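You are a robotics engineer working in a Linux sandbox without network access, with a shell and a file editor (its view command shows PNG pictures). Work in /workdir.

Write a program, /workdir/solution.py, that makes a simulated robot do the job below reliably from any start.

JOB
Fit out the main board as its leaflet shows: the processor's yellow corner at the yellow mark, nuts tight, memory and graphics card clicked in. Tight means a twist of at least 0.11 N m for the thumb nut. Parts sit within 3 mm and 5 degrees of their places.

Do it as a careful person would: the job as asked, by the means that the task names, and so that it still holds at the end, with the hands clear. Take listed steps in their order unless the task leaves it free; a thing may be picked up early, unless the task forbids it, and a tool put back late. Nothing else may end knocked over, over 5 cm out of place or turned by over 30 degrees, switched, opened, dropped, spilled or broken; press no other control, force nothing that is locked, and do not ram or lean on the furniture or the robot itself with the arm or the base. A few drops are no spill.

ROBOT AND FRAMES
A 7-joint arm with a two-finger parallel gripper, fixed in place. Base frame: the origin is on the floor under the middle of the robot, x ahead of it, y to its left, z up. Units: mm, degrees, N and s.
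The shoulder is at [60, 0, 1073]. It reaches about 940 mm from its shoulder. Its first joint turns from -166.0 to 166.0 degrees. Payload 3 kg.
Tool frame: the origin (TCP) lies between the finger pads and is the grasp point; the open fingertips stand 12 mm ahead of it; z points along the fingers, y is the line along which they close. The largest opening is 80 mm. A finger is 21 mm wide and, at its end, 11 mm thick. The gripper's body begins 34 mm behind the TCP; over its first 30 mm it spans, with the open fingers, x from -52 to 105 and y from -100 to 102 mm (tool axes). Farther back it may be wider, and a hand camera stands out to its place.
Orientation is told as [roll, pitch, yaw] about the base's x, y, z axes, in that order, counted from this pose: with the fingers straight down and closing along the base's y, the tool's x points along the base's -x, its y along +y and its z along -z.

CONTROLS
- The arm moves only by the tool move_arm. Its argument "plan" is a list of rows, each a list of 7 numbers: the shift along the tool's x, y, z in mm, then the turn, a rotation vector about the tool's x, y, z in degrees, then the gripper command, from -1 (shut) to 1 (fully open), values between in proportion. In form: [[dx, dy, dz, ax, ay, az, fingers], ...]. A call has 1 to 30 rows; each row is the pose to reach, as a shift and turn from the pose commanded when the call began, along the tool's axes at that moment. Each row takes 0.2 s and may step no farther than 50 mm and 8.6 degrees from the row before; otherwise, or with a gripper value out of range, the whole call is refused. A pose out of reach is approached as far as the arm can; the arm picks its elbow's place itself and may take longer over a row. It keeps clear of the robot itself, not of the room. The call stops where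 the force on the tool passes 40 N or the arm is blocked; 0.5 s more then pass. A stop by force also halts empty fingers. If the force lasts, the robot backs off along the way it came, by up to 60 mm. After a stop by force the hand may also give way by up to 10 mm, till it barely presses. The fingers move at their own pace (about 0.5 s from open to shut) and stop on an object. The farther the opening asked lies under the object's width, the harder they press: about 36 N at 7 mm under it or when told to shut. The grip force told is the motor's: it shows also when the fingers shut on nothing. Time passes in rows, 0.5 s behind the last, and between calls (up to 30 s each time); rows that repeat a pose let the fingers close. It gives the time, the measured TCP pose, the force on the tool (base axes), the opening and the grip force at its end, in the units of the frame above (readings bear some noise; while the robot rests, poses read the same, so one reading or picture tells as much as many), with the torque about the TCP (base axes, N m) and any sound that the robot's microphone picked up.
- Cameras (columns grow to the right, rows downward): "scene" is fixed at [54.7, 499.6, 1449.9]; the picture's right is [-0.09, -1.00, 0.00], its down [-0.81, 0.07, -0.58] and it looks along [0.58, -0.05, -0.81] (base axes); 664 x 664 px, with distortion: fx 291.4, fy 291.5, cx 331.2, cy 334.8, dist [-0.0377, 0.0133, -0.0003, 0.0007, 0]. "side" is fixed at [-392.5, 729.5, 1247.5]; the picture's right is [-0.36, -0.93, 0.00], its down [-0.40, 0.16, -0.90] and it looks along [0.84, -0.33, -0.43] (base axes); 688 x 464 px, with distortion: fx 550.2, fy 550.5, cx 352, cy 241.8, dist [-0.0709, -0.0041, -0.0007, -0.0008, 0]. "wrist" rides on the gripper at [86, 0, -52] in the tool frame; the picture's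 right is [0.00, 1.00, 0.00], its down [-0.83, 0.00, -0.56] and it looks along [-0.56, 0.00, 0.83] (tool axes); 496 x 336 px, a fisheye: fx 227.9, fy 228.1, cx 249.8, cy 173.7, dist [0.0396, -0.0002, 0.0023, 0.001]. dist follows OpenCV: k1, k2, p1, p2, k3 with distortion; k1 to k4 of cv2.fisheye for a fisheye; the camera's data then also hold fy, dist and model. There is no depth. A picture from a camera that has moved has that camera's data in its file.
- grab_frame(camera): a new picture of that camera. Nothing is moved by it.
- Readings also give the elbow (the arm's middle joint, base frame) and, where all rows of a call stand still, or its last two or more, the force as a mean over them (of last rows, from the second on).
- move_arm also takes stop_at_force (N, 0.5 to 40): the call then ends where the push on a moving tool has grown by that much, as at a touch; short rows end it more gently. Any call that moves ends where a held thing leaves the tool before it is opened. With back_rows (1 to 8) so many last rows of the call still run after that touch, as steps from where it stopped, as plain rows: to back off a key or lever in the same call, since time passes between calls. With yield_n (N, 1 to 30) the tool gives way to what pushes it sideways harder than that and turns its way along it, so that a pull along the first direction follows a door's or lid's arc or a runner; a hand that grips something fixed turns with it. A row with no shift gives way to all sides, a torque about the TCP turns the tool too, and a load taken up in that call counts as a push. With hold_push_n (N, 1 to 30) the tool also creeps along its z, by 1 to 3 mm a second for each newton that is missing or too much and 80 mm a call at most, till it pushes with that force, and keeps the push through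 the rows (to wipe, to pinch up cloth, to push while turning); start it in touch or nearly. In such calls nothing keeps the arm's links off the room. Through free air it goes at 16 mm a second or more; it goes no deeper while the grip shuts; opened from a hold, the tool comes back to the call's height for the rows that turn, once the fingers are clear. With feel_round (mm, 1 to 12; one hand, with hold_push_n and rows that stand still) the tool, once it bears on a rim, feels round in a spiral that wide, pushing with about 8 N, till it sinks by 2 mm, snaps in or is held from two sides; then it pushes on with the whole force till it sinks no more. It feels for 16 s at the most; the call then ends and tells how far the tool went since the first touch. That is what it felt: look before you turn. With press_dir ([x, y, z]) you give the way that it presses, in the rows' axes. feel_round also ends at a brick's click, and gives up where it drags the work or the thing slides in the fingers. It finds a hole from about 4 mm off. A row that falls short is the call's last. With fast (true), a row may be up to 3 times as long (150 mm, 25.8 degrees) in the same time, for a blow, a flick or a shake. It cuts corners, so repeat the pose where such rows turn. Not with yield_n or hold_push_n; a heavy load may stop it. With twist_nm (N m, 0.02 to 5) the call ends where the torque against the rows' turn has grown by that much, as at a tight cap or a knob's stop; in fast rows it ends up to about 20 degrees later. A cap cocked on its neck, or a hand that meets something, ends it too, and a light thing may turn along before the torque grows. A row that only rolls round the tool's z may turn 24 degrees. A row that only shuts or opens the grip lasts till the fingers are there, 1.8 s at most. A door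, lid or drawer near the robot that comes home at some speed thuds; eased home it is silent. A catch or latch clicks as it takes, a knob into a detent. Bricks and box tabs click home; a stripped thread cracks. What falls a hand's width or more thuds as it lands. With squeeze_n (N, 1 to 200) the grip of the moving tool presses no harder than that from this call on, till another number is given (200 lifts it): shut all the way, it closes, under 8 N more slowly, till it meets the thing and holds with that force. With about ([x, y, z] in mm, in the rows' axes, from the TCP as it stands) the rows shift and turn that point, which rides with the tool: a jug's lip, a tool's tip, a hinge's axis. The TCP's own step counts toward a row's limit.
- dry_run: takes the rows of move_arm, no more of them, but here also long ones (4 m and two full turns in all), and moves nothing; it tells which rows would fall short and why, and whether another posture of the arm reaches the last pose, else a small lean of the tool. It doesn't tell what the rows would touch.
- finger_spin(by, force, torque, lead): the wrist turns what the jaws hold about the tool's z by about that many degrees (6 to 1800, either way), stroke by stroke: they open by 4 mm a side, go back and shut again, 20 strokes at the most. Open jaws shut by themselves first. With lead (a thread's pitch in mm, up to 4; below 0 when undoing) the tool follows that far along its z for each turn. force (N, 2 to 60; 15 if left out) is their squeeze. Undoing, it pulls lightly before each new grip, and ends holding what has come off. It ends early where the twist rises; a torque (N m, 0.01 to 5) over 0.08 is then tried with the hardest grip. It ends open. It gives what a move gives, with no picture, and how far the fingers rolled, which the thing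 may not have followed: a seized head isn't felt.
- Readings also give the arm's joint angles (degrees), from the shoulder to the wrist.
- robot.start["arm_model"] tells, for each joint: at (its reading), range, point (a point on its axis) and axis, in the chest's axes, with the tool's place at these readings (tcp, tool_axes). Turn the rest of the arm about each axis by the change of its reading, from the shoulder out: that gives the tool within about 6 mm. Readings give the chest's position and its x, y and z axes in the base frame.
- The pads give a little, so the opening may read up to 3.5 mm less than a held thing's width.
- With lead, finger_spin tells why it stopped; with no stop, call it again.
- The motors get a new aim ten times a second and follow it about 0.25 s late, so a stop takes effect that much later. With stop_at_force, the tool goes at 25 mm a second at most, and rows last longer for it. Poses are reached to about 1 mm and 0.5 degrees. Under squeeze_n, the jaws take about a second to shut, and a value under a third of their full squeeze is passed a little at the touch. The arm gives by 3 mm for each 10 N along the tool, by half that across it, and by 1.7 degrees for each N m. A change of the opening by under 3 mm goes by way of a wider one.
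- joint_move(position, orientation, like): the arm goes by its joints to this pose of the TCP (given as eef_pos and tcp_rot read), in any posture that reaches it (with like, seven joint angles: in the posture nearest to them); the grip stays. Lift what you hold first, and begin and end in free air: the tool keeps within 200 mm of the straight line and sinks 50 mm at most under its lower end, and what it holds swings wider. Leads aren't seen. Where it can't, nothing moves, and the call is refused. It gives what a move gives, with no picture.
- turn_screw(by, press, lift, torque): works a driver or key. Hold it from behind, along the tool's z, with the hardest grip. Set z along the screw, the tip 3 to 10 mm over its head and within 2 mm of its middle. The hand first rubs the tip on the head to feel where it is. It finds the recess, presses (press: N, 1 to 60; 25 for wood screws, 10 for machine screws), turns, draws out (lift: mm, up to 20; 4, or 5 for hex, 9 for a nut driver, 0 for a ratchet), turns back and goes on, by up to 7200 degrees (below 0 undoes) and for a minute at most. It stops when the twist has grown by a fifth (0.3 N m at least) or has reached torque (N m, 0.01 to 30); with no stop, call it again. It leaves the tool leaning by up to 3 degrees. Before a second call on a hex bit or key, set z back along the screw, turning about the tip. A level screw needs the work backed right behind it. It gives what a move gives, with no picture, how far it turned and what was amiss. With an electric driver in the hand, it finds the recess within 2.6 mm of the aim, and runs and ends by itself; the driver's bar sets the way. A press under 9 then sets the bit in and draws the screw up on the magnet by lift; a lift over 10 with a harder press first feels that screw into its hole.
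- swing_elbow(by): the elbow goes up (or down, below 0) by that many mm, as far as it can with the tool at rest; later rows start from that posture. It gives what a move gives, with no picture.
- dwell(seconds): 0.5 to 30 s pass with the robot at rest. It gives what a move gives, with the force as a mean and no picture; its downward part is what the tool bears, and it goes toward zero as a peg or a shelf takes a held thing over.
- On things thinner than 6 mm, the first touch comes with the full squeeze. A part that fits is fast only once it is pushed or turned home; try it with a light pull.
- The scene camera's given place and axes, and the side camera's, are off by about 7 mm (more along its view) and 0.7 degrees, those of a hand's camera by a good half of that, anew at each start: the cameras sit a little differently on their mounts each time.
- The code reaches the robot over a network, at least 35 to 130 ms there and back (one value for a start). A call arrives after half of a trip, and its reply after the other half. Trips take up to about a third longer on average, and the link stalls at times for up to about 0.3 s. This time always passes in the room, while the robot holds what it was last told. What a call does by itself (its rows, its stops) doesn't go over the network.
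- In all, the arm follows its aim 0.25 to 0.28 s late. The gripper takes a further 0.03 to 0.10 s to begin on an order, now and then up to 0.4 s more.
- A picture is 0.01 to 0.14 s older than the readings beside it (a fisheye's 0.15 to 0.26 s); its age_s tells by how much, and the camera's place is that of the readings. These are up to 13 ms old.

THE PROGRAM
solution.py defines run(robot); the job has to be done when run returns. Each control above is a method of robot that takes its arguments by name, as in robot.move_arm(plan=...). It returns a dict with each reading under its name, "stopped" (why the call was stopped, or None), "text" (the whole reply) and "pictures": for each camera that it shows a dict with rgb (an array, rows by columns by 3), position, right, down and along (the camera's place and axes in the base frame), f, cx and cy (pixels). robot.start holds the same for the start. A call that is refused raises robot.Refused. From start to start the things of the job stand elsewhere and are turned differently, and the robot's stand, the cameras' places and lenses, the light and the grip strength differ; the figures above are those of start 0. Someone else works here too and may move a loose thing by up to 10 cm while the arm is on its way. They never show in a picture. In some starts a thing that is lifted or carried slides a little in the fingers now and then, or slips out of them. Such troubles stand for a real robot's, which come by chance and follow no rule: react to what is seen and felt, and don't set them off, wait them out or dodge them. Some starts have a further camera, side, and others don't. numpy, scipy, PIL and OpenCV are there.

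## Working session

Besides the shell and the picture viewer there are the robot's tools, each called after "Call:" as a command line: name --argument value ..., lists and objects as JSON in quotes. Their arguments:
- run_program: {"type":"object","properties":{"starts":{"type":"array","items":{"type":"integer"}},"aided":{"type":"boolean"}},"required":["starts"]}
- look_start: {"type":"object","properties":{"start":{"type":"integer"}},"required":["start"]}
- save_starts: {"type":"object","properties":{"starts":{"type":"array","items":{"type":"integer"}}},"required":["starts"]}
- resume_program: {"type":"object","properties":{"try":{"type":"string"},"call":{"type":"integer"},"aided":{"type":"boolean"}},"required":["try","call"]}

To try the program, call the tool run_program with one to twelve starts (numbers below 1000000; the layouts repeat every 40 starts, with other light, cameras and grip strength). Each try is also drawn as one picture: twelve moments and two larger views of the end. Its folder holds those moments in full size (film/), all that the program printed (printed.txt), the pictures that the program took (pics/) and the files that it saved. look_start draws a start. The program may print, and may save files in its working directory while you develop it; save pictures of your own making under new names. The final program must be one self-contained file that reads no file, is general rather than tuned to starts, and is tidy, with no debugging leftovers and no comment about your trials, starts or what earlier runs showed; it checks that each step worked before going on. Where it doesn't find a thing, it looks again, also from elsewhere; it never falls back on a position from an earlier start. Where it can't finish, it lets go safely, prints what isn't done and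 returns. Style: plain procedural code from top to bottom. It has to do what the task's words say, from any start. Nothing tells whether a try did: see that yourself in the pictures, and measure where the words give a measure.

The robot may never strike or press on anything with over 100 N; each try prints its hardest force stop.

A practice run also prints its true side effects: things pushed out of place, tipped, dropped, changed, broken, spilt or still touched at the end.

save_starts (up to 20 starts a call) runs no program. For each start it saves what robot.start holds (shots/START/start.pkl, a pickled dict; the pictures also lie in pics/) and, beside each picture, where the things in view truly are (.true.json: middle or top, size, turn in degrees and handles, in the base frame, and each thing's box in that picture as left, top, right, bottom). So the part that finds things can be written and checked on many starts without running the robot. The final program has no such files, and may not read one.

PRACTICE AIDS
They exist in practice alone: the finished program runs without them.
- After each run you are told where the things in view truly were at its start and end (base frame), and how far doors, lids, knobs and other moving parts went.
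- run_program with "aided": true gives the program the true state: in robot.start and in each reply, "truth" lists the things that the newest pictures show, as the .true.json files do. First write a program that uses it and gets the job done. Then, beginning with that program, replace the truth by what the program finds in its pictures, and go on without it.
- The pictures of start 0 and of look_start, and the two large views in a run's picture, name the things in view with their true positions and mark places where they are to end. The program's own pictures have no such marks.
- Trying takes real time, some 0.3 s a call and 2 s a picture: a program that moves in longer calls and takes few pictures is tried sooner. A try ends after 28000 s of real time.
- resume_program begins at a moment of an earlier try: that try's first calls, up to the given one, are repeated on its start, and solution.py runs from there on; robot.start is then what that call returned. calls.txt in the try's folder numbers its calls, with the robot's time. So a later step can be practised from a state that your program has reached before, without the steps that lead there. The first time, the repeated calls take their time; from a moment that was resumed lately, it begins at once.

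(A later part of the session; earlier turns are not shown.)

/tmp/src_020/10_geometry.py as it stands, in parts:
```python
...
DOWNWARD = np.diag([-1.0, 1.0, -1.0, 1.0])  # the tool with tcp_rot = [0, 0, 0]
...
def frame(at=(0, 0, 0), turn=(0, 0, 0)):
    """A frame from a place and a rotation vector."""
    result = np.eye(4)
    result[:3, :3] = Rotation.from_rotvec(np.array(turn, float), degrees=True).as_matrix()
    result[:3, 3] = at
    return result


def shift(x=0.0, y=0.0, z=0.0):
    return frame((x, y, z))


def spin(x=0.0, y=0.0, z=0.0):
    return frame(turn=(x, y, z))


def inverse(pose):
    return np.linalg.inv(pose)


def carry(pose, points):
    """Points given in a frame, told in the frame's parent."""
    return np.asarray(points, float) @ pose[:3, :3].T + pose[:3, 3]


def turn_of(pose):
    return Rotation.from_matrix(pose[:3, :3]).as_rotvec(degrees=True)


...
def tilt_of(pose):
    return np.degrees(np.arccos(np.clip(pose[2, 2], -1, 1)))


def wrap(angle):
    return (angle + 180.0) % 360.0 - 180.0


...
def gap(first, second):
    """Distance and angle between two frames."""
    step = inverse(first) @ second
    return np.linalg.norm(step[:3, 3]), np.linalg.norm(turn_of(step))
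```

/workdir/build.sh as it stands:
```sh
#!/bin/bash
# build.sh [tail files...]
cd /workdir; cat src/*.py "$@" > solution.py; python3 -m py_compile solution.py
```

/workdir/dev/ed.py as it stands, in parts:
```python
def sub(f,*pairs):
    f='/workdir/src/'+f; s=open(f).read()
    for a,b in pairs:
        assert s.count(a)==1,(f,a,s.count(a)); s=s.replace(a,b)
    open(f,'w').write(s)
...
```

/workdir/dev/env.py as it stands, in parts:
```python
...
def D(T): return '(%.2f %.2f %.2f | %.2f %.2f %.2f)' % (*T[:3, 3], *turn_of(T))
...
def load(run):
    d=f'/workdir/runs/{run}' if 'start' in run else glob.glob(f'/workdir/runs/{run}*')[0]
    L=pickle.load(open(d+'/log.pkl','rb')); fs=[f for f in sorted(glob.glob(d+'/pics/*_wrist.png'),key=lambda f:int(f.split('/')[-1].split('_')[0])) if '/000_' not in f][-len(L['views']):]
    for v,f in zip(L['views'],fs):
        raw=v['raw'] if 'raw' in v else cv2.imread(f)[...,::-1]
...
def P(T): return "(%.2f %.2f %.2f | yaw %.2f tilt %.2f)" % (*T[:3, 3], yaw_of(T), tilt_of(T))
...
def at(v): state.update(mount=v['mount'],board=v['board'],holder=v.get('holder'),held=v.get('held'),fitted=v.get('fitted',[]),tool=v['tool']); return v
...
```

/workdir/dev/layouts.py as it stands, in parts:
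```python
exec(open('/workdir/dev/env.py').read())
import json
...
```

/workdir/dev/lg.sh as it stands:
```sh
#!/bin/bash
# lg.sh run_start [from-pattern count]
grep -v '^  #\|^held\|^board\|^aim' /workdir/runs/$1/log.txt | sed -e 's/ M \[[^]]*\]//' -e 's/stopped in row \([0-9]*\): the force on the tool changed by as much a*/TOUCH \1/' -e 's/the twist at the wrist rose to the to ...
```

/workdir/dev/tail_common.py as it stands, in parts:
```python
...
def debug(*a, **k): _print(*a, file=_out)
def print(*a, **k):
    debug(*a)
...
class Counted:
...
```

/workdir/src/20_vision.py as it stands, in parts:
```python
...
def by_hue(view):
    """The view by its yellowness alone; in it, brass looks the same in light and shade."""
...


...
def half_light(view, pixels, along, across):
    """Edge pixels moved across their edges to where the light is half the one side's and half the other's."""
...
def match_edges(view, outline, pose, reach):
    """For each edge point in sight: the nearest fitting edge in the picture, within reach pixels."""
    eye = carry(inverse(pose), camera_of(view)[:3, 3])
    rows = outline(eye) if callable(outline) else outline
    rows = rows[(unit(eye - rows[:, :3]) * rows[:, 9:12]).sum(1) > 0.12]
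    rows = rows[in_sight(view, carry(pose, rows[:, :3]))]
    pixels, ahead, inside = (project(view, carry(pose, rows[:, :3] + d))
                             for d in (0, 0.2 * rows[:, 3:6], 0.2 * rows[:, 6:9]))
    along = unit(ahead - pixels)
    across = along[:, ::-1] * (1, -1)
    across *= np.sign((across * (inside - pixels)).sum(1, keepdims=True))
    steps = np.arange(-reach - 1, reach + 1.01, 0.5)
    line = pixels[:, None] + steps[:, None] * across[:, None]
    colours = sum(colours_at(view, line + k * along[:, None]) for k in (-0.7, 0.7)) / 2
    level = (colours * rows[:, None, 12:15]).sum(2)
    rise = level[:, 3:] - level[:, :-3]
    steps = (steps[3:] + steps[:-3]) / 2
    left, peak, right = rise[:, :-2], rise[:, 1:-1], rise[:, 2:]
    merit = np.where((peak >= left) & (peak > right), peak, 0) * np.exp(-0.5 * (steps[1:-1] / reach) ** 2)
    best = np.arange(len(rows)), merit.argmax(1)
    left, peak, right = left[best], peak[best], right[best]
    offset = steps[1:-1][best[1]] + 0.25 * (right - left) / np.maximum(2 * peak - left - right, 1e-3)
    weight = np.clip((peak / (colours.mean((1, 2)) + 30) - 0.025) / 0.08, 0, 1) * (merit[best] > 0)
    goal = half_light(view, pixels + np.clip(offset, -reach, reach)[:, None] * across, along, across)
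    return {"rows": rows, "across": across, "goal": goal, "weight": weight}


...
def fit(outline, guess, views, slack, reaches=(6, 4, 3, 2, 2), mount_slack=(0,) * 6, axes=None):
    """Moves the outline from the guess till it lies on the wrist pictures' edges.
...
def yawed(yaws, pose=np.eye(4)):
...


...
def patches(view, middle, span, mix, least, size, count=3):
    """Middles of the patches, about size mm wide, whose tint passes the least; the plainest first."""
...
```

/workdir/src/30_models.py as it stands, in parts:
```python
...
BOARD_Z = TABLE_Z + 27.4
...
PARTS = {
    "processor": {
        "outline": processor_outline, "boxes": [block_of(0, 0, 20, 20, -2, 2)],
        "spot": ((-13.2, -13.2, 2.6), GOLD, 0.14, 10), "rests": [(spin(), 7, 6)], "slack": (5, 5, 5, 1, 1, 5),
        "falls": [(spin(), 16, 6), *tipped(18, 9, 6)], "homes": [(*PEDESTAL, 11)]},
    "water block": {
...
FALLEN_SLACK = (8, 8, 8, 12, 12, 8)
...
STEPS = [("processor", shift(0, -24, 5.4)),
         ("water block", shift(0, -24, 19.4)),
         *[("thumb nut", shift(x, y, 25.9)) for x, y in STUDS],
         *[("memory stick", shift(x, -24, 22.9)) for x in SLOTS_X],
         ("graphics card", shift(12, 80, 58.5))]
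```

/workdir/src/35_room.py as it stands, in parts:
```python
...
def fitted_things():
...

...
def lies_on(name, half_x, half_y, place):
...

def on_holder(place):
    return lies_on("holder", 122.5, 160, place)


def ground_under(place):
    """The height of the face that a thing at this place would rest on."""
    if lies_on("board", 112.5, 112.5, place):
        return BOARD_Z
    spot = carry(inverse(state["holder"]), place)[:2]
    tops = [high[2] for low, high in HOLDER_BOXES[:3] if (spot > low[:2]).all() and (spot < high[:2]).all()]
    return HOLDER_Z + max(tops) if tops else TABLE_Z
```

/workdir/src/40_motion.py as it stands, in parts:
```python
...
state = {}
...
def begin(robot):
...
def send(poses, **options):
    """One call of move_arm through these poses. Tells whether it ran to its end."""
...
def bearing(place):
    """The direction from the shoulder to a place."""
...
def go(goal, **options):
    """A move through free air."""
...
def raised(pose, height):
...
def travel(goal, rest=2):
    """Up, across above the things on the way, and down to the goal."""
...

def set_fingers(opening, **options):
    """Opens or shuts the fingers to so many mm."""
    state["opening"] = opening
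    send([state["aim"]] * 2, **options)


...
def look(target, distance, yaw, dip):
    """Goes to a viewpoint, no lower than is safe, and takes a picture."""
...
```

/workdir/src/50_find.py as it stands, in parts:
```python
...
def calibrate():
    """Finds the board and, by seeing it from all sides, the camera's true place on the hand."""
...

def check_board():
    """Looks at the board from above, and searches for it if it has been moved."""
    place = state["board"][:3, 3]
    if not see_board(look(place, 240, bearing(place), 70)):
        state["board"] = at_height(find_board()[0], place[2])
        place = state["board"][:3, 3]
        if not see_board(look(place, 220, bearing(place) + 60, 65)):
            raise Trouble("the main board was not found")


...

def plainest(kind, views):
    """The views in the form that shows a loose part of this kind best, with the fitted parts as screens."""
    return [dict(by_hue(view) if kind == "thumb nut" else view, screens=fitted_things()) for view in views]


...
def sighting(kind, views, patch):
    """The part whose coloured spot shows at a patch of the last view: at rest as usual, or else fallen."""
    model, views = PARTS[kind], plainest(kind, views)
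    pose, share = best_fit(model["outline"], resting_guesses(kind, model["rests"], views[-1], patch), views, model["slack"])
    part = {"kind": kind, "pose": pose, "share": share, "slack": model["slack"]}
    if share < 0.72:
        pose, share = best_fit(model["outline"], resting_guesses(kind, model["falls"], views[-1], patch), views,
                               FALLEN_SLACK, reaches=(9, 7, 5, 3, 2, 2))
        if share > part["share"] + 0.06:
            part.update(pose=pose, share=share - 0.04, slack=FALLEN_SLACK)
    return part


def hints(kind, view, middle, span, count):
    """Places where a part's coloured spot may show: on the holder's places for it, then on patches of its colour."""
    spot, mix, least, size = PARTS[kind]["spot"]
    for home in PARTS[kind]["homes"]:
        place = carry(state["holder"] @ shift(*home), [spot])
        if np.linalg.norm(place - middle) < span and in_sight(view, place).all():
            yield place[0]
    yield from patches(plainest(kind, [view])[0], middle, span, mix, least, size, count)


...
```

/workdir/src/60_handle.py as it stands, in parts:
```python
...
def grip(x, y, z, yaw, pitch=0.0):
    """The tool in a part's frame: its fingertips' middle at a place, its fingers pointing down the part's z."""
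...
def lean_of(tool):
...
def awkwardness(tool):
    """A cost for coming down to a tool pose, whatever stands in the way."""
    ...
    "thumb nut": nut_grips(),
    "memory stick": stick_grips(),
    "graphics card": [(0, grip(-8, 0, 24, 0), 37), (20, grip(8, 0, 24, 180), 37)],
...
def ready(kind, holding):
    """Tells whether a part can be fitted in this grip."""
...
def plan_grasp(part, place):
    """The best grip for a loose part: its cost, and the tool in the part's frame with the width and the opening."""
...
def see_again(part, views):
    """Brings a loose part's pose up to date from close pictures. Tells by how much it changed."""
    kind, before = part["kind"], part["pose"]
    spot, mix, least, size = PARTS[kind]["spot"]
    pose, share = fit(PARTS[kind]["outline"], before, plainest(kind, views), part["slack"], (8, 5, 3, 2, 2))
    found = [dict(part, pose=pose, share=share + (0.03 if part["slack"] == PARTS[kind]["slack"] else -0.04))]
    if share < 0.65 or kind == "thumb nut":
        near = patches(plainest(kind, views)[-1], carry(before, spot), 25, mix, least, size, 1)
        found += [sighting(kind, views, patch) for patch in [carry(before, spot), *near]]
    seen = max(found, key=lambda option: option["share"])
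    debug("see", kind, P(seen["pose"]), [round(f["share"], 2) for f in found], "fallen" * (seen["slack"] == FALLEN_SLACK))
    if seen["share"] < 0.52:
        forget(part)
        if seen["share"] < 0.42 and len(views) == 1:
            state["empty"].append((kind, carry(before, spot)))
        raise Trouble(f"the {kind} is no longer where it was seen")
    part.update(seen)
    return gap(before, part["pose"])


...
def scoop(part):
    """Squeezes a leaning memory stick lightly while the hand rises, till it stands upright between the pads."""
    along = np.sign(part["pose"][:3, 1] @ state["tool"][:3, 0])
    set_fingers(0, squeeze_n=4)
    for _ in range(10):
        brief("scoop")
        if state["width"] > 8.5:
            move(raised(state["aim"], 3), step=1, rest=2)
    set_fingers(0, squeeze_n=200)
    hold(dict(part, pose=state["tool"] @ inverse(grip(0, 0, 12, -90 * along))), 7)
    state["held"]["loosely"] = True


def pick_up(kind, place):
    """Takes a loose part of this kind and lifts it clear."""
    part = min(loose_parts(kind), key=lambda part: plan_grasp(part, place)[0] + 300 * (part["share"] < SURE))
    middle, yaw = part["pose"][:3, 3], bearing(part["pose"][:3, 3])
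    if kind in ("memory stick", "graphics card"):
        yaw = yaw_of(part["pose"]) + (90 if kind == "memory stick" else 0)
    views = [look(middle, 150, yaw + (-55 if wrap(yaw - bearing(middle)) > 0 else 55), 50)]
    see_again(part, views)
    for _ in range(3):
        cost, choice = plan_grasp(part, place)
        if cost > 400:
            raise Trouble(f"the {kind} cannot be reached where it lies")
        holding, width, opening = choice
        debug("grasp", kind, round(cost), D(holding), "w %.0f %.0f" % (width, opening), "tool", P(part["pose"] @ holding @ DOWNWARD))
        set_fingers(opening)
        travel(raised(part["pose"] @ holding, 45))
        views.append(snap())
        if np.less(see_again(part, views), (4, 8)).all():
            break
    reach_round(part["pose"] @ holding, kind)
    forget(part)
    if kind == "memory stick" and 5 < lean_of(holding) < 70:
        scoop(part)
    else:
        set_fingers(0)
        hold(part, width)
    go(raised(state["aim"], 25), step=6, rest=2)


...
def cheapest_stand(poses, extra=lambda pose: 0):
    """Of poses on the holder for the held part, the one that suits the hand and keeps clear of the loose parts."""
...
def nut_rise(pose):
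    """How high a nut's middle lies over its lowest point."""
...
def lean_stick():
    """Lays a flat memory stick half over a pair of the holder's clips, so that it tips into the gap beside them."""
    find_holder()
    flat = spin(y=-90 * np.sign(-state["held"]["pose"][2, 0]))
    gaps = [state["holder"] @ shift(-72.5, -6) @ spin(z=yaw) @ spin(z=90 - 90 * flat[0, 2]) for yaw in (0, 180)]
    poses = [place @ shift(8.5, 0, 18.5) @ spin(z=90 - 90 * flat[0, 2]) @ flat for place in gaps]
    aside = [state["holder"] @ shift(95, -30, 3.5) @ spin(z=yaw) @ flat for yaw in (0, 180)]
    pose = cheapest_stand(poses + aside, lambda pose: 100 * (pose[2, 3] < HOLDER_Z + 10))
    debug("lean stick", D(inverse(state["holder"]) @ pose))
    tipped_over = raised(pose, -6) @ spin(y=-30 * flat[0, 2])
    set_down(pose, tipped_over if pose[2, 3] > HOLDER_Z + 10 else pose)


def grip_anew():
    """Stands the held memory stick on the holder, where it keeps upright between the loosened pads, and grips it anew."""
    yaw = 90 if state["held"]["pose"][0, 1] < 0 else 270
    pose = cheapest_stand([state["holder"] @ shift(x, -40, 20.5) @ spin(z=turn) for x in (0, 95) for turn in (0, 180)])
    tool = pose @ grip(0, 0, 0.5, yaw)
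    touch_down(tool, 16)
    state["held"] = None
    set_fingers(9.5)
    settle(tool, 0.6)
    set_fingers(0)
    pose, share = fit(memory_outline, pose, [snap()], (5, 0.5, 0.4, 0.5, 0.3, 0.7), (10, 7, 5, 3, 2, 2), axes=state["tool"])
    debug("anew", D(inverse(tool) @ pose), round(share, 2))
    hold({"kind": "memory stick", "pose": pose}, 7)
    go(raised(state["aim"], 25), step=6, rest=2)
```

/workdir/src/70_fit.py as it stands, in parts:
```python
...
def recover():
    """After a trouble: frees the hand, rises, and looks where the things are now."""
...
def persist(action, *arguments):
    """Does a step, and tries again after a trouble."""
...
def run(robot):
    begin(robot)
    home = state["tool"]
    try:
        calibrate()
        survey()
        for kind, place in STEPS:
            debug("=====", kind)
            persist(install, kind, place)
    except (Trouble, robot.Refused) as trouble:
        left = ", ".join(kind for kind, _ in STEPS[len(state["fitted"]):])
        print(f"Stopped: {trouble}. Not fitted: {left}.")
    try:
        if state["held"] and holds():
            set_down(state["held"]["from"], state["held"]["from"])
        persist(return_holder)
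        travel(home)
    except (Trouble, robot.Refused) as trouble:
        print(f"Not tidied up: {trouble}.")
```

```bash
cd /workdir && cat > /tmp/e2.py <<'EOF'
exec(open('/workdir/dev/ed.py').read())
sub('20_vision.py',
('''    goal = half_light(view, pixels +''','''    goal = half_light(view.get("plain", view), pixels +'''))
sub('35_room.py',
('''def on_holder(place):
    return lies_on("holder", 122.5, 160, place)
''','''def on_holder(place):
    return lies_on("holder", 122.5, 160, place)


def on_board(place):
    return lies_on("board", 112.5, 112.5, place)
'''),
('''    if lies_on("board", 112.5, 112.5, place):
        return BOARD_Z''','''    if on_board(place):
        return BOARD_Z'''))
sub('50_find.py',
('''def plainest(kind, views):
    """The views in the form that shows a loose part of this kind best, with the fitted parts as screens."""
    return [dict(by_hue(view) if kind == "thumb nut" else view, screens=fitted_things()) for view in views]
''','''def plainest(kind, views, place):
    """The views in the form that best shows a loose part at this place, with the fitted parts as screens."""
    if kind == "thumb nut":  # against the dark board, only the plain light tells exactly where its edges are
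        views = [dict(by_hue(view), plain=view) if on_board(place) else by_hue(view) for view in views]
    return [dict(view, screens=fitted_things()) for view in views]
'''),
('''PARTS[kind], plainest(kind, views)''','''PARTS[kind], plainest(kind, views, patch)'''),
('''patches(plainest(kind, [view])[0], middle''','''patches(plainest(kind, [view], middle)[0], middle'''))
sub('60_handle.py',
('''    pose, share = fit(PARTS[kind]["outline"], before, plainest(kind, views), part["slack"], (8, 5, 3, 2, 2))
''','''    shown = plainest(kind, views, before[:3, 3])
    pose, share = fit(PARTS[kind]["outline"], before, shown, part["slack"], (8, 5, 3, 2, 2))
'''),
('''patches(plainest(kind, views)[-1], carry''','''patches(shown[-1], carry'''),
('''    views = [look(middle, 150, yaw + (-55 if wrap(yaw - bearing(middle)) > 0 else 55), 50)]
    see_again(part, views)
''','''    views, first = [], -55 if wrap(yaw - bearing(middle)) > 0 else 55
    for turn in (first, -first):
        views.append(look(part["pose"][:3, 3], 150, yaw + turn, 50))
        see_again(part, views)
        if part["slack"] != FALLEN_SLACK and not on_board(middle):
            break
'''),
('''    set_fingers(0, squeeze_n=4)''','''    set_fingers(0, squeeze=4)'''),
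('''    set_fingers(0, squeeze_n=200)''','''    set_fingers(0)'''),
('''    flat = spin(y=-90 * np.sign(-state["held"]["pose"][2, 0]))
    gaps = [state["holder"] @ shift(-72.5, -6) @ spin(z=yaw) @ spin(z=90 - 90 * flat[0, 2]) for yaw in (0, 180)]
    poses = [place @ shift(8.5, 0, 18.5) @ spin(z=90 - 90 * flat[0, 2]) @ flat for place in gaps]
    aside = [state["holder"] @ shift(95, -30, 3.5) @ spin(z=yaw) @ flat for yaw in (0, 180)]
''','''    side = -np.sign(state["held"]["pose"][2, 0])
    flat = spin(z=90 + 90 * side) @ spin(y=-90 * side)  # the same face up, and its top toward x
    poses = [state["holder"] @ shift(-72.5, -6) @ spin(z=yaw) @ shift(8.5, 0, 18.5) @ flat for yaw in (0, 180)]
    aside = [state["holder"] @ shift(95, -30, 3.5) @ spin(z=yaw) @ flat for yaw in (0, 180)]
'''),
('''spin(y=-30 * flat[0, 2])''','''spin(y=30 * side)'''),
('''def grip_anew():''','''def put_aside():
    """Sets the held part down, a nut on a free spot of the holder and another part where it was taken."""
    held, pose = state["held"], state["held"]["from"]
    if held["kind"] == "thumb nut":
        turns = yawed(range(0, 360, 30), DOWNWARD @ frame(turn=turn_of(held["pose"])))
        pose = cheapest_stand([raised(shift(*carry(state["holder"], (x, y, 0))) @ turn, nut_rise(turn))
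                               for x in (15, 90) for y in (-75, -50) for turn in turns])
    set_down(pose, pose)


def grip_anew():'''))
sub('40_motion.py',
('''def set_fingers(opening, **options):
    """Opens or shuts the fingers to so many mm."""
    state["opening"] = opening
    send([state["aim"]] * 2, **options)''','''def set_fingers(opening, squeeze=200):
    """Opens or shuts the fingers to so many mm."""
    state["opening"] = opening
    send([state["aim"]] * 2, squeeze_n=squeeze)'''))
sub('70_fit.py',
('''    check_board()
    if not state["held"] and state["placed"] is None''','''    check_board()
    if state["held"]:
        state["held"]["troubles"] += 1
        if state["held"]["troubles"] > 1:
            put_aside()
    if not state["held"] and state["placed"] is None'''),
('''            set_down(state["held"]["from"], state["held"]["from"])''','''            put_aside()'''))
EOF
python3 /tmp/e2.py && grep -n "plainest" src/*.py && cat > /tmp/c8.py <<'EOF'
exec(open('/workdir/dev/env.py').read())
L,V=load('020_start4')
v=at(V[163]); state['loose']=[]; state['met']=[]; state['fitted']=v['fitted']
part=sighting('memory stick',[v],patches(v,np.array((357,648,767.)),80,*PARTS['memory stick']['spot'][1:],1)[0]); state['loose']=[part]
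print(P(part['pose']),D(inverse(state['holder'])@part['pose']),part['share'])
place=STEPS[7][1]
c,(h,w,o)=plan_grasp(part,place); print(round(c),D(h),w,o,P(part['pose']@h@DOWNWARD),ready('memory stick',h),lean_of(h))
state['held']={'kind':'memory stick','pose':inverse(h),'width':w}; state['loose']=[]
find_holder=lambda:None
def set_down(pose,rest):
    print('set',D(inverse(state['holder'])@pose),'tool',P(pose@h@DOWNWARD),D(inverse(state['holder'])@pose@h)); r=inverse(state['holder'])@rest; print('rest',r[:3,3],'top dir',r[:3,2],tilt_of(r)); state['rest']=rest
lean_stick()
part={'kind':'memory stick','pose':state['rest']}; state['held']=None
c,(h,w,o)=plan_grasp(part,place); print(round(c),D(h),w,o,P(part['pose']@h@DOWNWARD),lean_of(h))
tool=part['pose']@h; loc=inverse(tool)@part['pose']
print('corners in tool',carry(loc,[(x,0,z) for x in (-3.5,3.5) for z in (20.5,-20.5)]).round(1), 'tool in holder',D(inverse(state['holder'])@tool))
along=np.sign(part["pose"][:3,1]@tool[:3,0]); up=tool@inverse(grip(0,0,12,-90*along)); print('y dirs',part['pose'][:3,1],up[:3,1],tilt_of(up))
held=inverse(tool)@up; yaw=90 if held[0,1]<0 else 270; print(yaw,gap(inverse(held),grip(0,0,0.5,yaw)))
EOF
python3 /tmp/c8.py
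```

```text
src/20_vision.py:300:    """Middles of the patches, about size mm wide, whose tint passes the least; the plainest first."""
src/50_find.py:107:def plainest(kind, views, place):
src/50_find.py:132:    model, views = PARTS[kind], plainest(kind, views, patch)
src/50_find.py:150:    yield from patches(plainest(kind, [view], middle)[0], middle, span, mix, least, size, count)
src/60_handle.py:126:    shown = plainest(kind, views, before[:3, 3])
(357.33 648.49 767.48 | yaw -43.49 tilt 89.73) (-45.45 -2.95 18.50 | -4.00 89.66 3.33) 0.7597477049354197
134 (-3.00 0.00 0.00 | -69.28 69.28 -69.28) 41 53 (357.34 648.51 770.48 | yaw 46.51 tilt 0.51) False 89.99999999999999
lean stick (-64.00 -6.00 18.50 | -0.00 90.00 -0.00)
set (-64.00 -6.00 18.50 | -0.00 90.00 -0.00) tool (342.68 660.28 770.48 | yaw 41.84 tilt 0.00) (-64.00 -6.00 21.50 | 127.28 -127.28 0.00)
rest [-64.   -6.   12.5] top dir [0.87 0.   0.5 ] 59.999999999999986
72 (-5.73 0.00 8.58 | -92.10 92.10 -51.05) 29.998925830481642 41.99892583048164 (345.73 656.87 770.73 | yaw 41.84 tilt 2.00) 58.00000000000001
corners in tool [[  0.  -11.3  -4.4]
 [  0.   23.5  17.3]
 [  0.  -15.    1.5]
 [  0.   19.8  23.2]] tool in holder (-59.43 -6.00 21.75 | 126.27 -126.27 -2.20)
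y dirs [0.74 0.67 0.  ] [0.74 0.67 0.  ] 2.0000000000003118
90 (np.float64(11.500000000000004), np.float64(2.9256140917417343e-16))
```

```bash
cd /workdir
cat > dev/t_flat.py <<'EOF'

STEPS = STEPS[6:]
_survey = survey
def survey(needed=("memory stick", "graphics card"), first=()): _survey(needed, first)
def trial(robot):
    robot = Counted(robot); begin(robot); home = state["tool"]
    debug("cwd", os.getcwd())
    calibrate(); survey()
    persist(take, *STEPS[0])
    k = int(abs(robot.start["eef_pos"][0] * 10)) % 3
    spot = [state["holder"] @ shift(10, -50, 23), state["holder"] @ shift(60, -40, 23) @ spin(z=50), state["board"] @ shift(-20, -10, 50) @ spin(z=20)][k]
    spot = min([spot, spot @ spin(z=180)], key=lambda s: awkwardness(s @ inverse(state["held"]["pose"])))
    debug("DROP", k)
    travel(spot @ spin(y=12) @ inverse(state["held"]["pose"]))
    set_fingers(80)
    go(raised(state["aim"], 60), step=10, rest=3)
    state["opening"] = 0; set_fingers(0)
    recover()
    for kind, place in STEPS:
        debug("=====", kind)
        persist(install, kind, place)
    persist(return_holder)
    travel(home)
EOF
./build.sh dev/tail_common.py dev/t_flat.py
```

```text
(no output)
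```

Call:
run_program --starts '[35,8,7,42,5,3]'

```text
start 35: the program ran to its end; ended at 872 s after 364 calls; force stops 1, the hardest at 40 N; side effects: mb nut2 on the floor; picture: runs/021_start35/film.png
truly, at the start (base frame, mm): main board middle [579.0, 548.0, 765.0], turned 39.0 degrees; processor middle [299.0, 596.0, 760.0], turned -45.0 degrees; water block middle [429.0, 674.0, 762.0], turned 149.0 degrees; thumb nut middle [190.0, 811.0, 753.0], turned 129.0 degrees; thumb nut middle [123.0, 713.0, 753.0], turned -79.0 degrees; thumb nut middle [237.0, 590.0, 753.0], turned 43.0 degrees; thumb nut middle [279.0, 654.0, 762.0], turned 145.0 degrees; memory stick middle [268.0, 790.0, 769.0], turned -45.0 degrees; memory stick middle [304.0, 754.0, 769.0], turned -45.0 degrees; graphics card middle [424.0, 807.0, 805.0], turned -45.0 degrees; keycap middle [626.0, 269.0, 746.0], turned -50.0 degrees; keycap middle [665.0, 308.0, 746.0], turned -39.0 degrees; keycap middle [663.0, 232.0, 746.0], turned -42.0 degrees; keycap middle [702.0, 271.0, 746.0], turned -45.0 degrees; keycap middle [704.0, 346.0, 746.0], turned -50.0 degrees
truly, at the end (base frame, mm): main board middle [551.0, 518.0, 765.0], turned 39.0 degrees; processor middle [326.0, 573.0, 751.0], turned 132.0 degrees; water block middle [443.0, 678.0, 761.0], turned 147.0 degrees; thumb nut middle [190.0, 811.0, 753.0], turned 129.0 degrees; thumb nut middle [123.0, 713.0, 753.0], turned -79.0 degrees; thumb nut middle [-524.0, -72.0, 8.0], turned 175.0 degrees; thumb nut middle [288.0, 657.0, 762.0], turned 145.0 degrees; memory stick middle [512.0, 456.0, 790.0], turned 39.0 degrees; memory stick middle [620.0, 543.0, 790.0], turned 39.0 degrees; graphics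 card middle [508.0, 587.0, 826.0], turned 39.0 degrees; keycap middle [626.0, 269.0, 746.0], turned -50.0 degrees; keycap middle [665.0, 308.0, 746.0], turned -39.0 degrees; keycap middle [663.0, 232.0, 746.0], turned -42.0 degrees; keycap middle [702.0, 271.0, 746.0], turned -45.0 degrees; keycap middle [704.0, 346.0, 746.0], turned -50.0 degrees
END real 1154 cpu 322 {'grab_frame': (77, 111), 'move_arm': (287, 471)} fitted 3

start 8: the program ran to its end; ended at 64 s after 28 calls; force stops 1, the hardest at 40 N; side effects: mb ram1 is still touched; picture: runs/021_start8/film.png
truly, at the start (base frame, mm): main board middle [734.0, -28.0, 765.0], turned 91.0 degrees; processor middle [613.0, 189.0, 760.0], turned -92.0 degrees; water block middle [733.0, 200.0, 767.0], turned -92.0 degrees; thumb nut middle [708.0, 412.0, 753.0], turned -90.0 degrees; thumb nut middle [590.0, 293.0, 762.0], turned 167.0 degrees; thumb nut middle [610.0, 251.0, 762.0], turned 134.0 degrees; thumb nut middle [663.0, 261.0, 762.0], turned -54.0 degrees; memory stick middle [734.0, 343.0, 769.0], turned -92.0 degrees; memory stick middle [732.0, 293.0, 769.0], turned -92.0 degrees; graphics card middle [852.0, 242.0, 805.0], turned -92.0 degrees; parts holder middle [735.0, 245.0, 759.0], turned -92.0 degrees
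truly, at the end (base frame, mm): main board middle [734.0, -28.0, 765.0], turned 91.0 degrees; processor middle [613.0, 189.0, 760.0], turned -92.0 degrees; water block middle [740.0, 201.0, 767.0], turned -94.0 degrees; thumb nut middle [708.0, 412.0, 753.0], turned -90.0 degrees; thumb nut middle [590.0, 293.0, 762.0], turned 167.0 degrees; thumb nut middle [610.0, 251.0, 762.0], turned 134.0 degrees; thumb nut middle [663.0, 261.0, 762.0], turned -54.0 degrees; memory stick middle [734.0, 343.0, 769.0], turned -92.0 degrees; memory stick middle [698.0, 189.0, 788.0], turned -41.0 degrees; graphics card middle [852.0, 242.0, 805.0], turned -92.0 degrees; parts holder middle [735.0, 245.0, 759.0], turned -92.0 degrees; leaflet middle [1040.0, 73.0, 873.0], turned -87.0 degrees; glue stick middle [975.0, 415.0, 788.0], turned -90.0 degrees; arcade stick case middle [713.0, 610.0, 786.0], turned -90.0 degrees; keycap middle [688.0, -253.0, 746.0], turned -84.0 degrees; keycap middle [743.0, -253.0, 746.0], turned -95.0 degrees
EXC ion.py", line 1736, in trial
    travel(spot @ spin(y=12) @ inverse(state["held"]["pose"]))
    ~~~~~~^^^^^^^^^^^^^^^^^^^^^^^^^^^^^^^^^^^^^^^^^^^^^^^^^^^^
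  File "solution.py", line 738, in travel
    raise Trouble("the arm was stopped on its way")
<run_path>.Trouble: the arm was stopped on its way

END real 65 cpu 18 {'grab_frame': (11, 17), 'move_arm': (17, 24)} fitted 0

start 7: the program ran to its end; ended at 1301 s after 354 calls; force stops 0; side effects: none; picture: runs/021_start7/film.png
truly, at the start (base frame, mm): main board middle [666.0, 351.0, 765.0], turned -72.0 degrees; processor middle [417.0, 462.0, 760.0], turned -41.0 degrees; water block middle [525.0, 535.0, 762.0], turned 136.0 degrees; thumb nut middle [215.0, 570.0, 753.0], turned -94.0 degrees; thumb nut middle [242.0, 646.0, 753.0], turned -27.0 degrees; thumb nut middle [328.0, 540.0, 762.0], turned -176.0 degrees; thumb nut middle [379.0, 531.0, 762.0], turned -119.0 degrees; memory stick middle [374.0, 653.0, 769.0], turned -41.0 degrees; memory stick middle [411.0, 620.0, 769.0], turned -41.0 degrees; graphics card middle [528.0, 681.0, 805.0], turned -41.0 degrees
truly, at the end (base frame, mm): main board middle [666.0, 351.0, 765.0], turned -72.0 degrees; processor middle [384.0, 493.0, 758.0], turned 145.0 degrees; water block middle [528.0, 533.0, 762.0], turned 137.0 degrees; thumb nut middle [215.0, 570.0, 753.0], turned -94.0 degrees; thumb nut middle [242.0, 646.0, 753.0], turned -27.0 degrees; thumb nut middle [330.0, 538.0, 762.0], turned -176.0 degrees; thumb nut middle [380.0, 529.0, 762.0], turned -119.0 degrees; memory stick middle [664.0, 278.0, 790.0], turned -72.0 degrees; memory stick middle [664.0, 348.0, 778.0], turned 16.0 degrees; graphics card middle [528.0, 681.0, 805.0], turned -41.0 degrees; parts holder middle [452.0, 591.0, 759.0], turned -41.0 degrees; glue stick middle [467.0, 841.0,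 788.0], turned -45.0 degrees; leaflet middle [770.0, 723.0, 873.0], turned -50.0 degrees; cotton bud pot middle [523.0, 919.0, 787.0], turned -45.0 degrees; arcade stick case middle [144.0, 794.0, 786.0], turned -45.0 degrees
EXC (kind)
    ~~~~~~~~~~~~^^^^^^
  File "solution.py", line 1410, in fetch_holder
    drag("holder", HOLDER_HANDLES, way)
    ~~~~^^^^^^^^^^^^^^^^^^^^^^^^^^^^^^^
  File "solution.py", line 1352, in drag
    raise Trouble(f"the {name} cannot be reached")
<run_path>.Trouble: the holder cannot be reached

END real 2204 cpu 1086 {'grab_frame': (95, 125), 'move_arm': (259, 521)} fitted 2

start 42: the program ran to its end; ended at 364 s after 146 calls; force stops 0; side effects: none; picture: runs/021_start42/film.png
truly, at the start (base frame, mm): main board middle [664.0, 430.0, 765.0], turned 144.0 degrees; processor middle [449.0, 531.0, 760.0], turned -46.0 degrees; water block middle [525.0, 624.0, 767.0], turned -46.0 degrees; thumb nut middle [379.0, 639.0, 762.0], turned 49.0 degrees; thumb nut middle [264.0, 662.0, 753.0], turned 49.0 degrees; thumb nut middle [428.0, 615.0, 762.0], turned -71.0 degrees; thumb nut middle [362.0, 509.0, 753.0], turned -120.0 degrees; memory stick middle [423.0, 725.0, 769.0], turned -46.0 degrees; memory stick middle [457.0, 688.0, 769.0], turned -46.0 degrees; graphics card middle [579.0, 739.0, 805.0], turned -46.0 degrees
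truly, at the end (base frame, mm): main board middle [664.0, 430.0, 765.0], turned 144.0 degrees; processor middle [464.0, 518.0, 758.0], turned -42.0 degrees; water block middle [524.0, 625.0, 767.0], turned -47.0 degrees; thumb nut middle [378.0, 641.0, 762.0], turned 49.0 degrees; thumb nut middle [264.0, 662.0, 753.0], turned 49.0 degrees; thumb nut middle [426.0, 617.0, 762.0], turned -72.0 degrees; thumb nut middle [362.0, 509.0, 753.0], turned -120.0 degrees; memory stick middle [423.0, 727.0, 769.0], turned -47.0 degrees; memory stick middle [457.0, 690.0, 769.0], turned -47.0 degrees; graphics card middle [578.0, 739.0, 805.0], turned -47.0 degrees; parts holder middle [493.0, 658.0, 759.0], turned -47.0 degrees; glue stick middle [537.0, 912.0, 788.0], turned -45.0 degrees; arcade stick case middle [214.0, 865.0, 786.0], turned -45.0 degrees
EXC (kind)
    ~~~~~~~~~~~~^^^^^^
  File "solution.py", line 1410, in fetch_holder
    drag("holder", HOLDER_HANDLES, way)
    ~~~~^^^^^^^^^^^^^^^^^^^^^^^^^^^^^^^
  File "solution.py", line 1352, in drag
    raise Trouble(f"the {name} cannot be reached")
<run_path>.Trouble: the holder cannot be reached

END real 402 cpu 122 {'grab_frame': (46, 62), 'move_arm': (100, 124)} fitted 0

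start 5: the program ran to its end; ended at 1431 s after 294 calls; force stops 1, the hardest at 40 N; side effects: none; picture: runs/021_start5/film.png
truly, at the start (base frame, mm): main board middle [580.0, 494.0, 765.0], turned 53.0 degrees; processor middle [293.0, 569.0, 760.0], turned -45.0 degrees; water block middle [405.0, 617.0, 762.0], turned 150.0 degrees; thumb nut middle [148.0, 677.0, 762.0], turned 105.0 degrees; thumb nut middle [183.0, 774.0, 753.0], turned -31.0 degrees; thumb nut middle [292.0, 641.0, 762.0], turned -23.0 degrees; thumb nut middle [218.0, 594.0, 762.0], turned 140.0 degrees; memory stick middle [262.0, 763.0, 769.0], turned -45.0 degrees; memory stick middle [297.0, 728.0, 769.0], turned -45.0 degrees; graphics card middle [418.0, 780.0, 805.0], turned -45.0 degrees; keycap middle [626.0, 269.0, 746.0], turned -50.0 degrees; keycap middle [665.0, 308.0, 746.0], turned -39.0 degrees; keycap middle [663.0, 232.0, 746.0], turned -42.0 degrees; keycap middle [702.0, 271.0, 746.0], turned -45.0 degrees; keycap middle [704.0, 346.0, 746.0], turned -50.0 degrees; keycap middle [741.0, 310.0, 746.0], turned -42.0 degrees
truly, at the end (base frame, mm): main board middle [569.0, 481.0, 765.0], turned 52.0 degrees; processor middle [314.0, 530.0, 751.0], turned 137.0 degrees; water block middle [394.0, 606.0, 762.0], turned 149.0 degrees; thumb nut middle [137.0, 670.0, 762.0], turned 104.0 degrees; thumb nut middle [183.0, 774.0, 753.0], turned -31.0 degrees; thumb nut middle [280.0, 632.0, 762.0], turned -24.0 degrees; thumb nut middle [206.0, 586.0, 762.0], turned 139.0 degrees; memory stick middle [546.0, 412.0, 790.0], turned 52.0 degrees; memory stick middle [569.0, 464.0, 778.0], turned -128.0 degrees; graphics card middle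 [408.0, 770.0, 805.0], turned -46.0 degrees; keycap middle [704.0, 346.0, 746.0], turned -50.0 degrees; keycap middle [665.0, 308.0, 746.0], turned -39.0 degrees; keycap middle [743.0, 385.0, 746.0], turned -39.0 degrees; keycap middle [626.0, 269.0, 746.0], turned -50.0 degrees; keycap middle [780.0, 349.0, 746.0], turned -45.0 degrees; keycap middle [663.0, 232.0, 746.0], turned -42.0 degrees
EXC 220, in pick_up
    reach_round(part["pose"] @ holding, kind)
    ~~~~~~~~~~~^^^^^^^^^^^^^^^^^^^^^^^^^^^^^^
  File "solution.py", line 1180, in reach_round
    raise Trouble(f"the hand met something on its way to the {name}")
<run_path>.Trouble: the hand met something on its way to the memory stick

END real 2527 cpu 1366 {'grab_frame': (83, 121), 'move_arm': (211, 602)} fitted 1

start 3: the program ran to its end; ended at 969 s after 239 calls; force stops 0; side effects: mb board is still touched; picture: runs/021_start3/film.png
truly, at the start (base frame, mm): main board middle [525.0, 453.0, 765.0], turned 113.0 degrees; processor middle [228.0, 525.0, 760.0], turned -45.0 degrees; water block middle [322.0, 605.0, 766.0], turned -87.0 degrees; thumb nut middle [164.0, 779.0, 753.0], turned -48.0 degrees; thumb nut middle [76.0, 667.0, 753.0], turned -36.0 degrees; thumb nut middle [150.0, 549.0, 762.0], turned -167.0 degrees; thumb nut middle [186.0, 556.0, 762.0], turned -45.0 degrees; memory stick middle [198.0, 719.0, 769.0], turned -45.0 degrees; memory stick middle [233.0, 684.0, 769.0], turned -45.0 degrees; graphics card middle [353.0, 737.0, 805.0], turned -45.0 degrees; parts holder middle [271.0, 653.0, 759.0], turned -45.0 degrees; keycap middle [556.0, 198.0, 746.0], turned -50.0 degrees; keycap middle [595.0, 237.0, 746.0], turned -39.0 degrees
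truly, at the end (base frame, mm): main board middle [525.0, 453.0, 765.0], turned 113.0 degrees; processor middle [228.0, 525.0, 760.0], turned -45.0 degrees; water block middle [322.0, 604.0, 766.0], turned -87.0 degrees; thumb nut middle [164.0, 779.0, 753.0], turned -48.0 degrees; thumb nut middle [76.0, 667.0, 753.0], turned -36.0 degrees; thumb nut middle [150.0, 549.0, 762.0], turned -167.0 degrees; thumb nut middle [186.0, 557.0, 762.0], turned -45.0 degrees; memory stick middle [574.0, 399.0, 790.0], turned 113.0 degrees; memory stick middle [540.0, 446.0, 777.0], turned -68.0 degrees; graphics card middle [353.0, 737.0, 805.0], turned -45.0 degrees; keycap middle [672.0, 315.0, 746.0], turned -39.0 degrees; keycap middle [634.0, 276.0, 746.0], turned -50.0 degrees; keycap middle [595.0, 237.0, 746.0], turned -39.0 degrees; keycap middle [709.0, 278.0, 746.0], turned -45.0 degrees; keycap middle [670.0, 239.0, 746.0], turned -42.0 degrees; keycap middle [556.0, 198.0, 746.0], turned -50.0 degrees
EXC 220, in pick_up
    reach_round(part["pose"] @ holding, kind)
    ~~~~~~~~~~~^^^^^^^^^^^^^^^^^^^^^^^^^^^^^^
  File "solution.py", line 1180, in reach_round
    raise Trouble(f"the hand met something on its way to the {name}")
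<run_path>.Trouble: the hand met something on its way to the memory stick

END real 1882 cpu 967 {'grab_frame': (76, 102), 'move_arm': (163, 346)} fitted 1
```

```bash
cd /workdir; dev/lg.sh 021_start35 | grep -v '^spin\|^   thumb\|^   water\|^   proc' | head -170
```

```text
cwd /workdir/runs/021_start35
calibrated (579.02 547.81 767.01 | yaw 39.46 tilt 0.00) [ 86.28   0.85 -60.56]
holder (341.17 724.59 749.00 | yaw -44.87 tilt 0.00) 0.44
survey 
   graphics card (424.50 807.26 805.01 | yaw -44.46 tilt 1.10) 0.87 
   memory stick (303.19 754.22 769.42 | yaw -44.92 tilt 0.03) 0.84 
   memory stick (267.95 789.81 769.43 | yaw -44.96 tilt 0.03) 0.74
drag board [-31.75 -31.89   0.  ] 11 25
dragged t 62.4 F [7.56, 8.17, 0.24] w 11.0 26.9 |  
holder (341.68 724.48 749.00 | yaw -44.89 tilt 0.00) 0.54
drag holder [-35.28 -35.43   0.  ] 30 19
TROUBLE the hand met something on its way to the holder
 t 84.7 F [-0.3, -0.7, 1.1] w 38.9 0.6 | TOUCH 10 
holder (341.55 724.47 749.00 | yaw -44.82 tilt 0.00) 0.42
survey 
   graphics card (424.73 807.34 805.24 | yaw -44.48 tilt 1.14) 0.85 
   memory stick (267.63 789.00 769.52 | yaw -44.80 tilt 0.01) 0.80 
   memory stick (303.40 754.09 769.45 | yaw -45.05 tilt 0.01) 0.79
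holder (341.49 724.38 748.99 | yaw -44.89 tilt 0.00) 0.41
drag holder [-35.24 -35.47   0.  ] 30 49
dragged t 139.2 F [0.82, -3.16, -1.15] w 33.3 27.1 |  
TROUBLE the holder did not slide
 t 142.0 F [0.22, 0.15, 0.16] w 38.6 0.1 |  
holder (340.27 726.17 748.99 | yaw -45.42 tilt 0.00) 0.37
survey 
   graphics card (424.32 807.87 805.17 | yaw -45.36 tilt 1.04) 0.84 
   memory stick (303.04 755.31 769.44 | yaw -45.47 tilt 0.03) 0.80 
   memory stick (268.19 791.07 769.50 | yaw -45.74 tilt 0.00) 0.78
holder (340.51 726.00 748.99 | yaw -45.42 tilt 0.00) 0.38
drag holder [-35.61 -35.1    0.  ] 30 79
TROUBLE the arm was stopped on its way
 t 186.1 F [-1.5, -1.6, 2.2] w 39.5 0.2 | stopped in row 3: the force on the tool passed its limit at  
holder (340.38 726.29 748.99 | yaw -45.48 tilt 0.00) 0.38
survey 
   graphics card (424.12 807.98 805.34 | yaw -45.08 tilt 1.19) 0.85 
   memory stick (268.00 790.91 769.51 | yaw -45.65 tilt 0.01) 0.81 
   memory stick (302.98 755.37 769.50 | yaw -45.55 tilt 0.00) 0.81
holder (340.51 726.54 748.99 | yaw -45.40 tilt 0.00) 0.37
drag holder [-35.65 -35.06   0.  ] 30 79
   heard thud, thud, thud, thud t 241.2
dragged t 241.2 F [7.75, 5.83, 7.26] w 29.7 27.2 |  {'heard': 'thud, thud, thud, thud'}
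   heard thud t 242.8
see memory stick (273.61 724.42 769.48 | yaw -45.68 tilt 0.02) [0.74] 
grasp memory stick 4 (0.00 0.00 12.50 | 127.28 -127.28 -0.00) w 7 19 tool (273.61 724.42 781.98 | yaw 44.32 tilt 0.02)
see memory stick (273.58 725.31 768.71 | yaw -45.99 tilt 0.13) [0.81] 
shut t 265.8 F [0.04, 0.22, -0.19] w 6.3 27.5 |  
DROP 1
holder (309.71 693.79 748.99 | yaw -45.92 tilt 0.00) 0.43
survey 
   graphics card (395.32 775.09 804.71 | yaw -46.21 tilt 0.71) 0.86 
   memory stick (239.05 759.99 769.49 | yaw -46.37 tilt 0.00) 0.82 
   memory stick (324.44 623.17 754.57 | yaw 6.30 tilt 85.04) 0.82
===== memory stick
see memory stick (239.57 760.86 769.46 | yaw -46.04 tilt 0.01) [0.75] 
grasp memory stick 4 (0.00 0.00 12.50 | 127.28 -127.28 -0.00) w 7 19 tool (239.56 760.86 781.96 | yaw 43.96 tilt 0.01)
see memory stick (239.30 761.65 768.57 | yaw -46.40 tilt 0.17) [0.78] 
shut t 371.2 F [0.28, 0.06, 0.43] w 6.6 27.3 |  
down (-0.15 0.21 7.88 | -0.12 -0.14 -0.15) t 384.1 F [-0.3, -0.3, 0.0] w 6.6 27.2 | TOUCH 8 
lean (0.12 0.38 4.18 | -0.12 -0.14 -0.05) t 386.0 F [-2.86, -1.48, 6.1] w 6.6 27.2 |  
   heard snap t 388.2
press (0.19 0.38 -0.62 | 0.18 -0.14 -0.05) t 388.2 F [-4.25, -3.67, 11.88] w 6.6 27.0 |  {'heard': 'snap'}
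press (0.33 0.37 -0.72 | 0.08 -0.14 -0.15) t 390.4 F [-6.71, -6.53, 21.39] w 6.6 26.7 |  
fitted? memory stick (0.18 0.20 -0.32 | -0.05 0.05 0.10) 0.87
===== memory stick
see memory stick (324.21 623.07 755.58 | yaw 6.52 tilt 84.86) [0.73] fallen
see memory stick (323.70 623.08 756.35 | yaw 5.94 tilt 85.13) [0.72] fallen
grasp memory stick 172 (-9.40 0.00 0.00 | -69.28 69.28 -69.28) w 41 53 tool (322.96 622.52 765.70 | yaw 95.69 tilt 5.68)
see memory stick (323.77 623.03 756.35 | yaw 6.01 tilt 84.75) [0.69] fallen
shut t 420.0 F [-0.24, -0.14, 2.04] w 40.3 27.2 |  
holder (256.53 694.96 748.99 | yaw 44.09 tilt 0.00) 0.33
holder (256.52 695.62 748.99 | yaw 43.47 tilt 0.00) 0.32
holder (280.50 664.51 749.00 | yaw -45.49 tilt 0.00) 0.23
holder (310.02 639.82 749.00 | yaw 44.00 tilt 0.00) 0.43
lean stick (-64.00 -6.00 18.50 | 0.00 90.00 0.00)
TROUBLE the arm was stopped on its way
 t 448.6 F [1.6, 0.6, 0.6] w 0.1 20.4 | stopped in row 11: the held thing left the tool; the command 
holder (311.36 693.06 749.00 | yaw -46.30 tilt 0.00) 0.38
survey 
   graphics card (395.27 775.62 805.07 | yaw -45.93 tilt 1.00) 0.84 
   memory stick (207.63 621.62 741.51 | yaw -18.05 tilt 88.22) 0.67
see memory stick (213.22 620.70 761.08 | yaw -20.34 tilt 81.93) [0.82] fallen
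see memory stick (213.33 620.65 761.28 | yaw -20.56 tilt 82.72) [0.73] fallen
grasp memory stick 160 (-9.40 0.00 0.00 | -69.28 69.28 -69.28) w 41 53 tool (212.05 620.62 770.59 | yaw 69.07 tilt 7.85)
see memory stick (213.38 620.56 761.26 | yaw -20.47 tilt 82.49) [0.69] fallen
shut t 515.3 F [0.09, -0.29, -0.09] w 39.9 26.4 |  
holder (256.38 695.46 749.00 | yaw 44.00 tilt 0.00) 0.34
holder (256.26 695.37 749.00 | yaw 43.91 tilt 0.00) 0.32
holder (284.87 668.90 749.00 | yaw -45.47 tilt 0.00) 0.24
holder (309.35 639.52 749.00 | yaw 43.49 tilt 0.00) 0.44
lean stick (-64.00 -6.00 18.50 | 0.00 90.00 0.00)
touch down (-0.54 -0.26 -10.88 | 0.33 -0.23 0.26) t 547.6 F [0.3, -0.2, 0.2] w 39.9 26.9 | TOUCH 5 
see memory stick (265.21 590.05 769.97 | yaw 46.28 tilt 69.71) [0.53, 0.7, 0.7] fallen
see memory stick (264.99 589.89 770.42 | yaw 46.03 tilt 69.43) [0.61] fallen
grasp memory stick 78 (-5.73 0.00 8.58 | -92.10 92.10 -51.05) w 30 42 tool (270.08 593.29 778.72 | yaw 137.79 tilt 14.27)
see memory stick (265.03 589.89 770.38 | yaw 45.97 tilt 69.46) [0.63] fallen
scoop t 608.6 F [0.1, -0.17, 1.72] w 22.6 3.3 |  
scoop t 610.3 F [-0.08, -0.6, 1.25] w 6.7 23.7 |  
scoop t 610.3 F [-0.08, -0.6, 1.25] w 6.7 23.7 |  
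scoop t 610.3 F [-0.08, -0.6, 1.25] w 6.7 23.7 |  
scoop t 610.3 F [-0.08, -0.6, 1.25] w 6.7 23.7 |  
scoop t 610.3 F [-0.08, -0.6, 1.25] w 6.7 23.7 |  
scoop t 610.3 F [-0.08, -0.6, 1.25] w 6.7 23.7 |  
scoop t 610.3 F [-0.08, -0.6, 1.25] w 6.7 23.7 |  
scoop t 610.3 F [-0.08, -0.6, 1.25] w 6.7 23.7 |  
scoop t 610.3 F [-0.08, -0.6, 1.25] w 6.7 23.7 |  
shut t 611.3 F [0.05, -0.16, -0.49] w 6.7 23.5 |  
touch down (-0.70 0.00 -2.90 | 0.00 -0.50 0.09) t 622.6 F [-0.4, -0.5, 0.9] w 6.7 23.6 | TOUCH 15 
anew (0.91 0.03 12.56 | -127.09 127.44 -0.03) 0.79
shut t 628.6 F [0.27, 0.4, -0.21] w 6.6 27.1 |  
down (0.65 0.42 7.39 | 0.04 0.09 0.13) t 651.3 F [-0.8, 0.3, -1.4] w 6.6 27.2 | TOUCH 9 
lean (0.54 0.54 4.39 | 0.04 -0.11 0.04) t 653.3 F [-1.06, -0.46, 6.55] w 6.6 26.8 |  
   heard snap t 655.5
press (0.82 0.57 0.19 | 0.04 -0.11 0.04) t 655.5 F [-3.27, -2.44, 12.14] w 6.6 26.4 |  {'heard': 'snap'}
press (1.04 0.52 0.09 | 0.04 -0.11 0.04) t 657.6 F [-6.58, -5.8, 20.81] w 6.6 26.9 |  
fitted? memory stick (0.20 0.34 -0.70 | -0.08 0.05 -0.03) 0.92
===== graphics card
see graphics card (395.59 775.06 804.85 | yaw -46.51 tilt 0.26) [0.95] 
TROUBLE the graphics card cannot be reached where it lies
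 t 666.8 F [-0.22, 0.32, -0.03] w 14.2 0.1 |  
holder (311.18 693.06 749.00 | yaw -46.25 tilt 0.00) 0.42
survey 
   graphics card (395.37 775.82 805.17 | yaw -45.78 tilt 1.08) 0.85
holder (310.52 693.23 748.99 | yaw -45.88 tilt 0.00) 0.48
drag holder [-50.57 -48.4    0.  ] 30 20
dragged t 722.5 F [-3.5, -2.5, 1.7] w 29.8 27.8 | TOUCH 9 
TROUBLE the holder did not slide
 t 725.7 F [0.06, -0.09, 0.08] w 38.7 0.1 |  
holder (293.12 674.64 748.99 | yaw -45.86 tilt 0.00) 0.49
survey 
   graphics card (378.00 756.57 804.91 | yaw -46.38 tilt 0.70) 0.86
holder (293.78 674.56 748.98 | yaw -46.05 tilt 0.00) 0.48
drag holder [-32.29 -31.34   0.  ] 30 20
dragged t 776.0 F [5.47, 4.58, 10.8] w 29.7 26.8 |  
see graphics card (348.16 726.61 805.10 | yaw -46.03 tilt 0.50) [0.96] 
grasp graphics card 27 (8.00 0.00 36.00 | 180.00 -0.00 0.00) w 37 49 tool (353.52 720.61 841.09 | yaw 133.97 tilt 0.50)
see graphics card (348.07 726.52 805.28 | yaw -46.12 tilt 0.54) [0.87] 
shut t 806.3 F [0.24, 0.14, 0.03] w 37.2 27.2 |  
slid? 0.43 0.66
down (0.25 0.48 1.18 | -0.02 -0.05 -0.13) t 822.8 F [0.2, 1.0, -2.5] w 37.0 27.2 | TOUCH 15 
   heard snap t 825.0
press (0.31 0.62 -0.23 | -0.02 -0.15 -0.13) t 825.0 F [-2.96, -4.28, 9.08] w 37.0 27.0 |  {'heard': 'snap'}
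press (0.31 0.63 -0.23 | -0.02 -0.15 -0.23) t 827.1 F [-5.29, -7.57, 17.2] w 37.0 27.3 |  
fitted? graphics card (-0.40 0.29 -0.09 | -0.07 0.12 -0.20) 0.77
holder (263.15 645.82 748.98 | yaw -45.89 tilt 0.00) 0.51
drag holder [79.4 80.  -0. ] 30 20
dragged t 863.7 F [-2.14, -2.58, 0.79] w 29.7 27.0 |  
END real 1154 cpu 322 {'grab_frame': (77, 111), 'move_arm': (287, 471)} fitted 3
```

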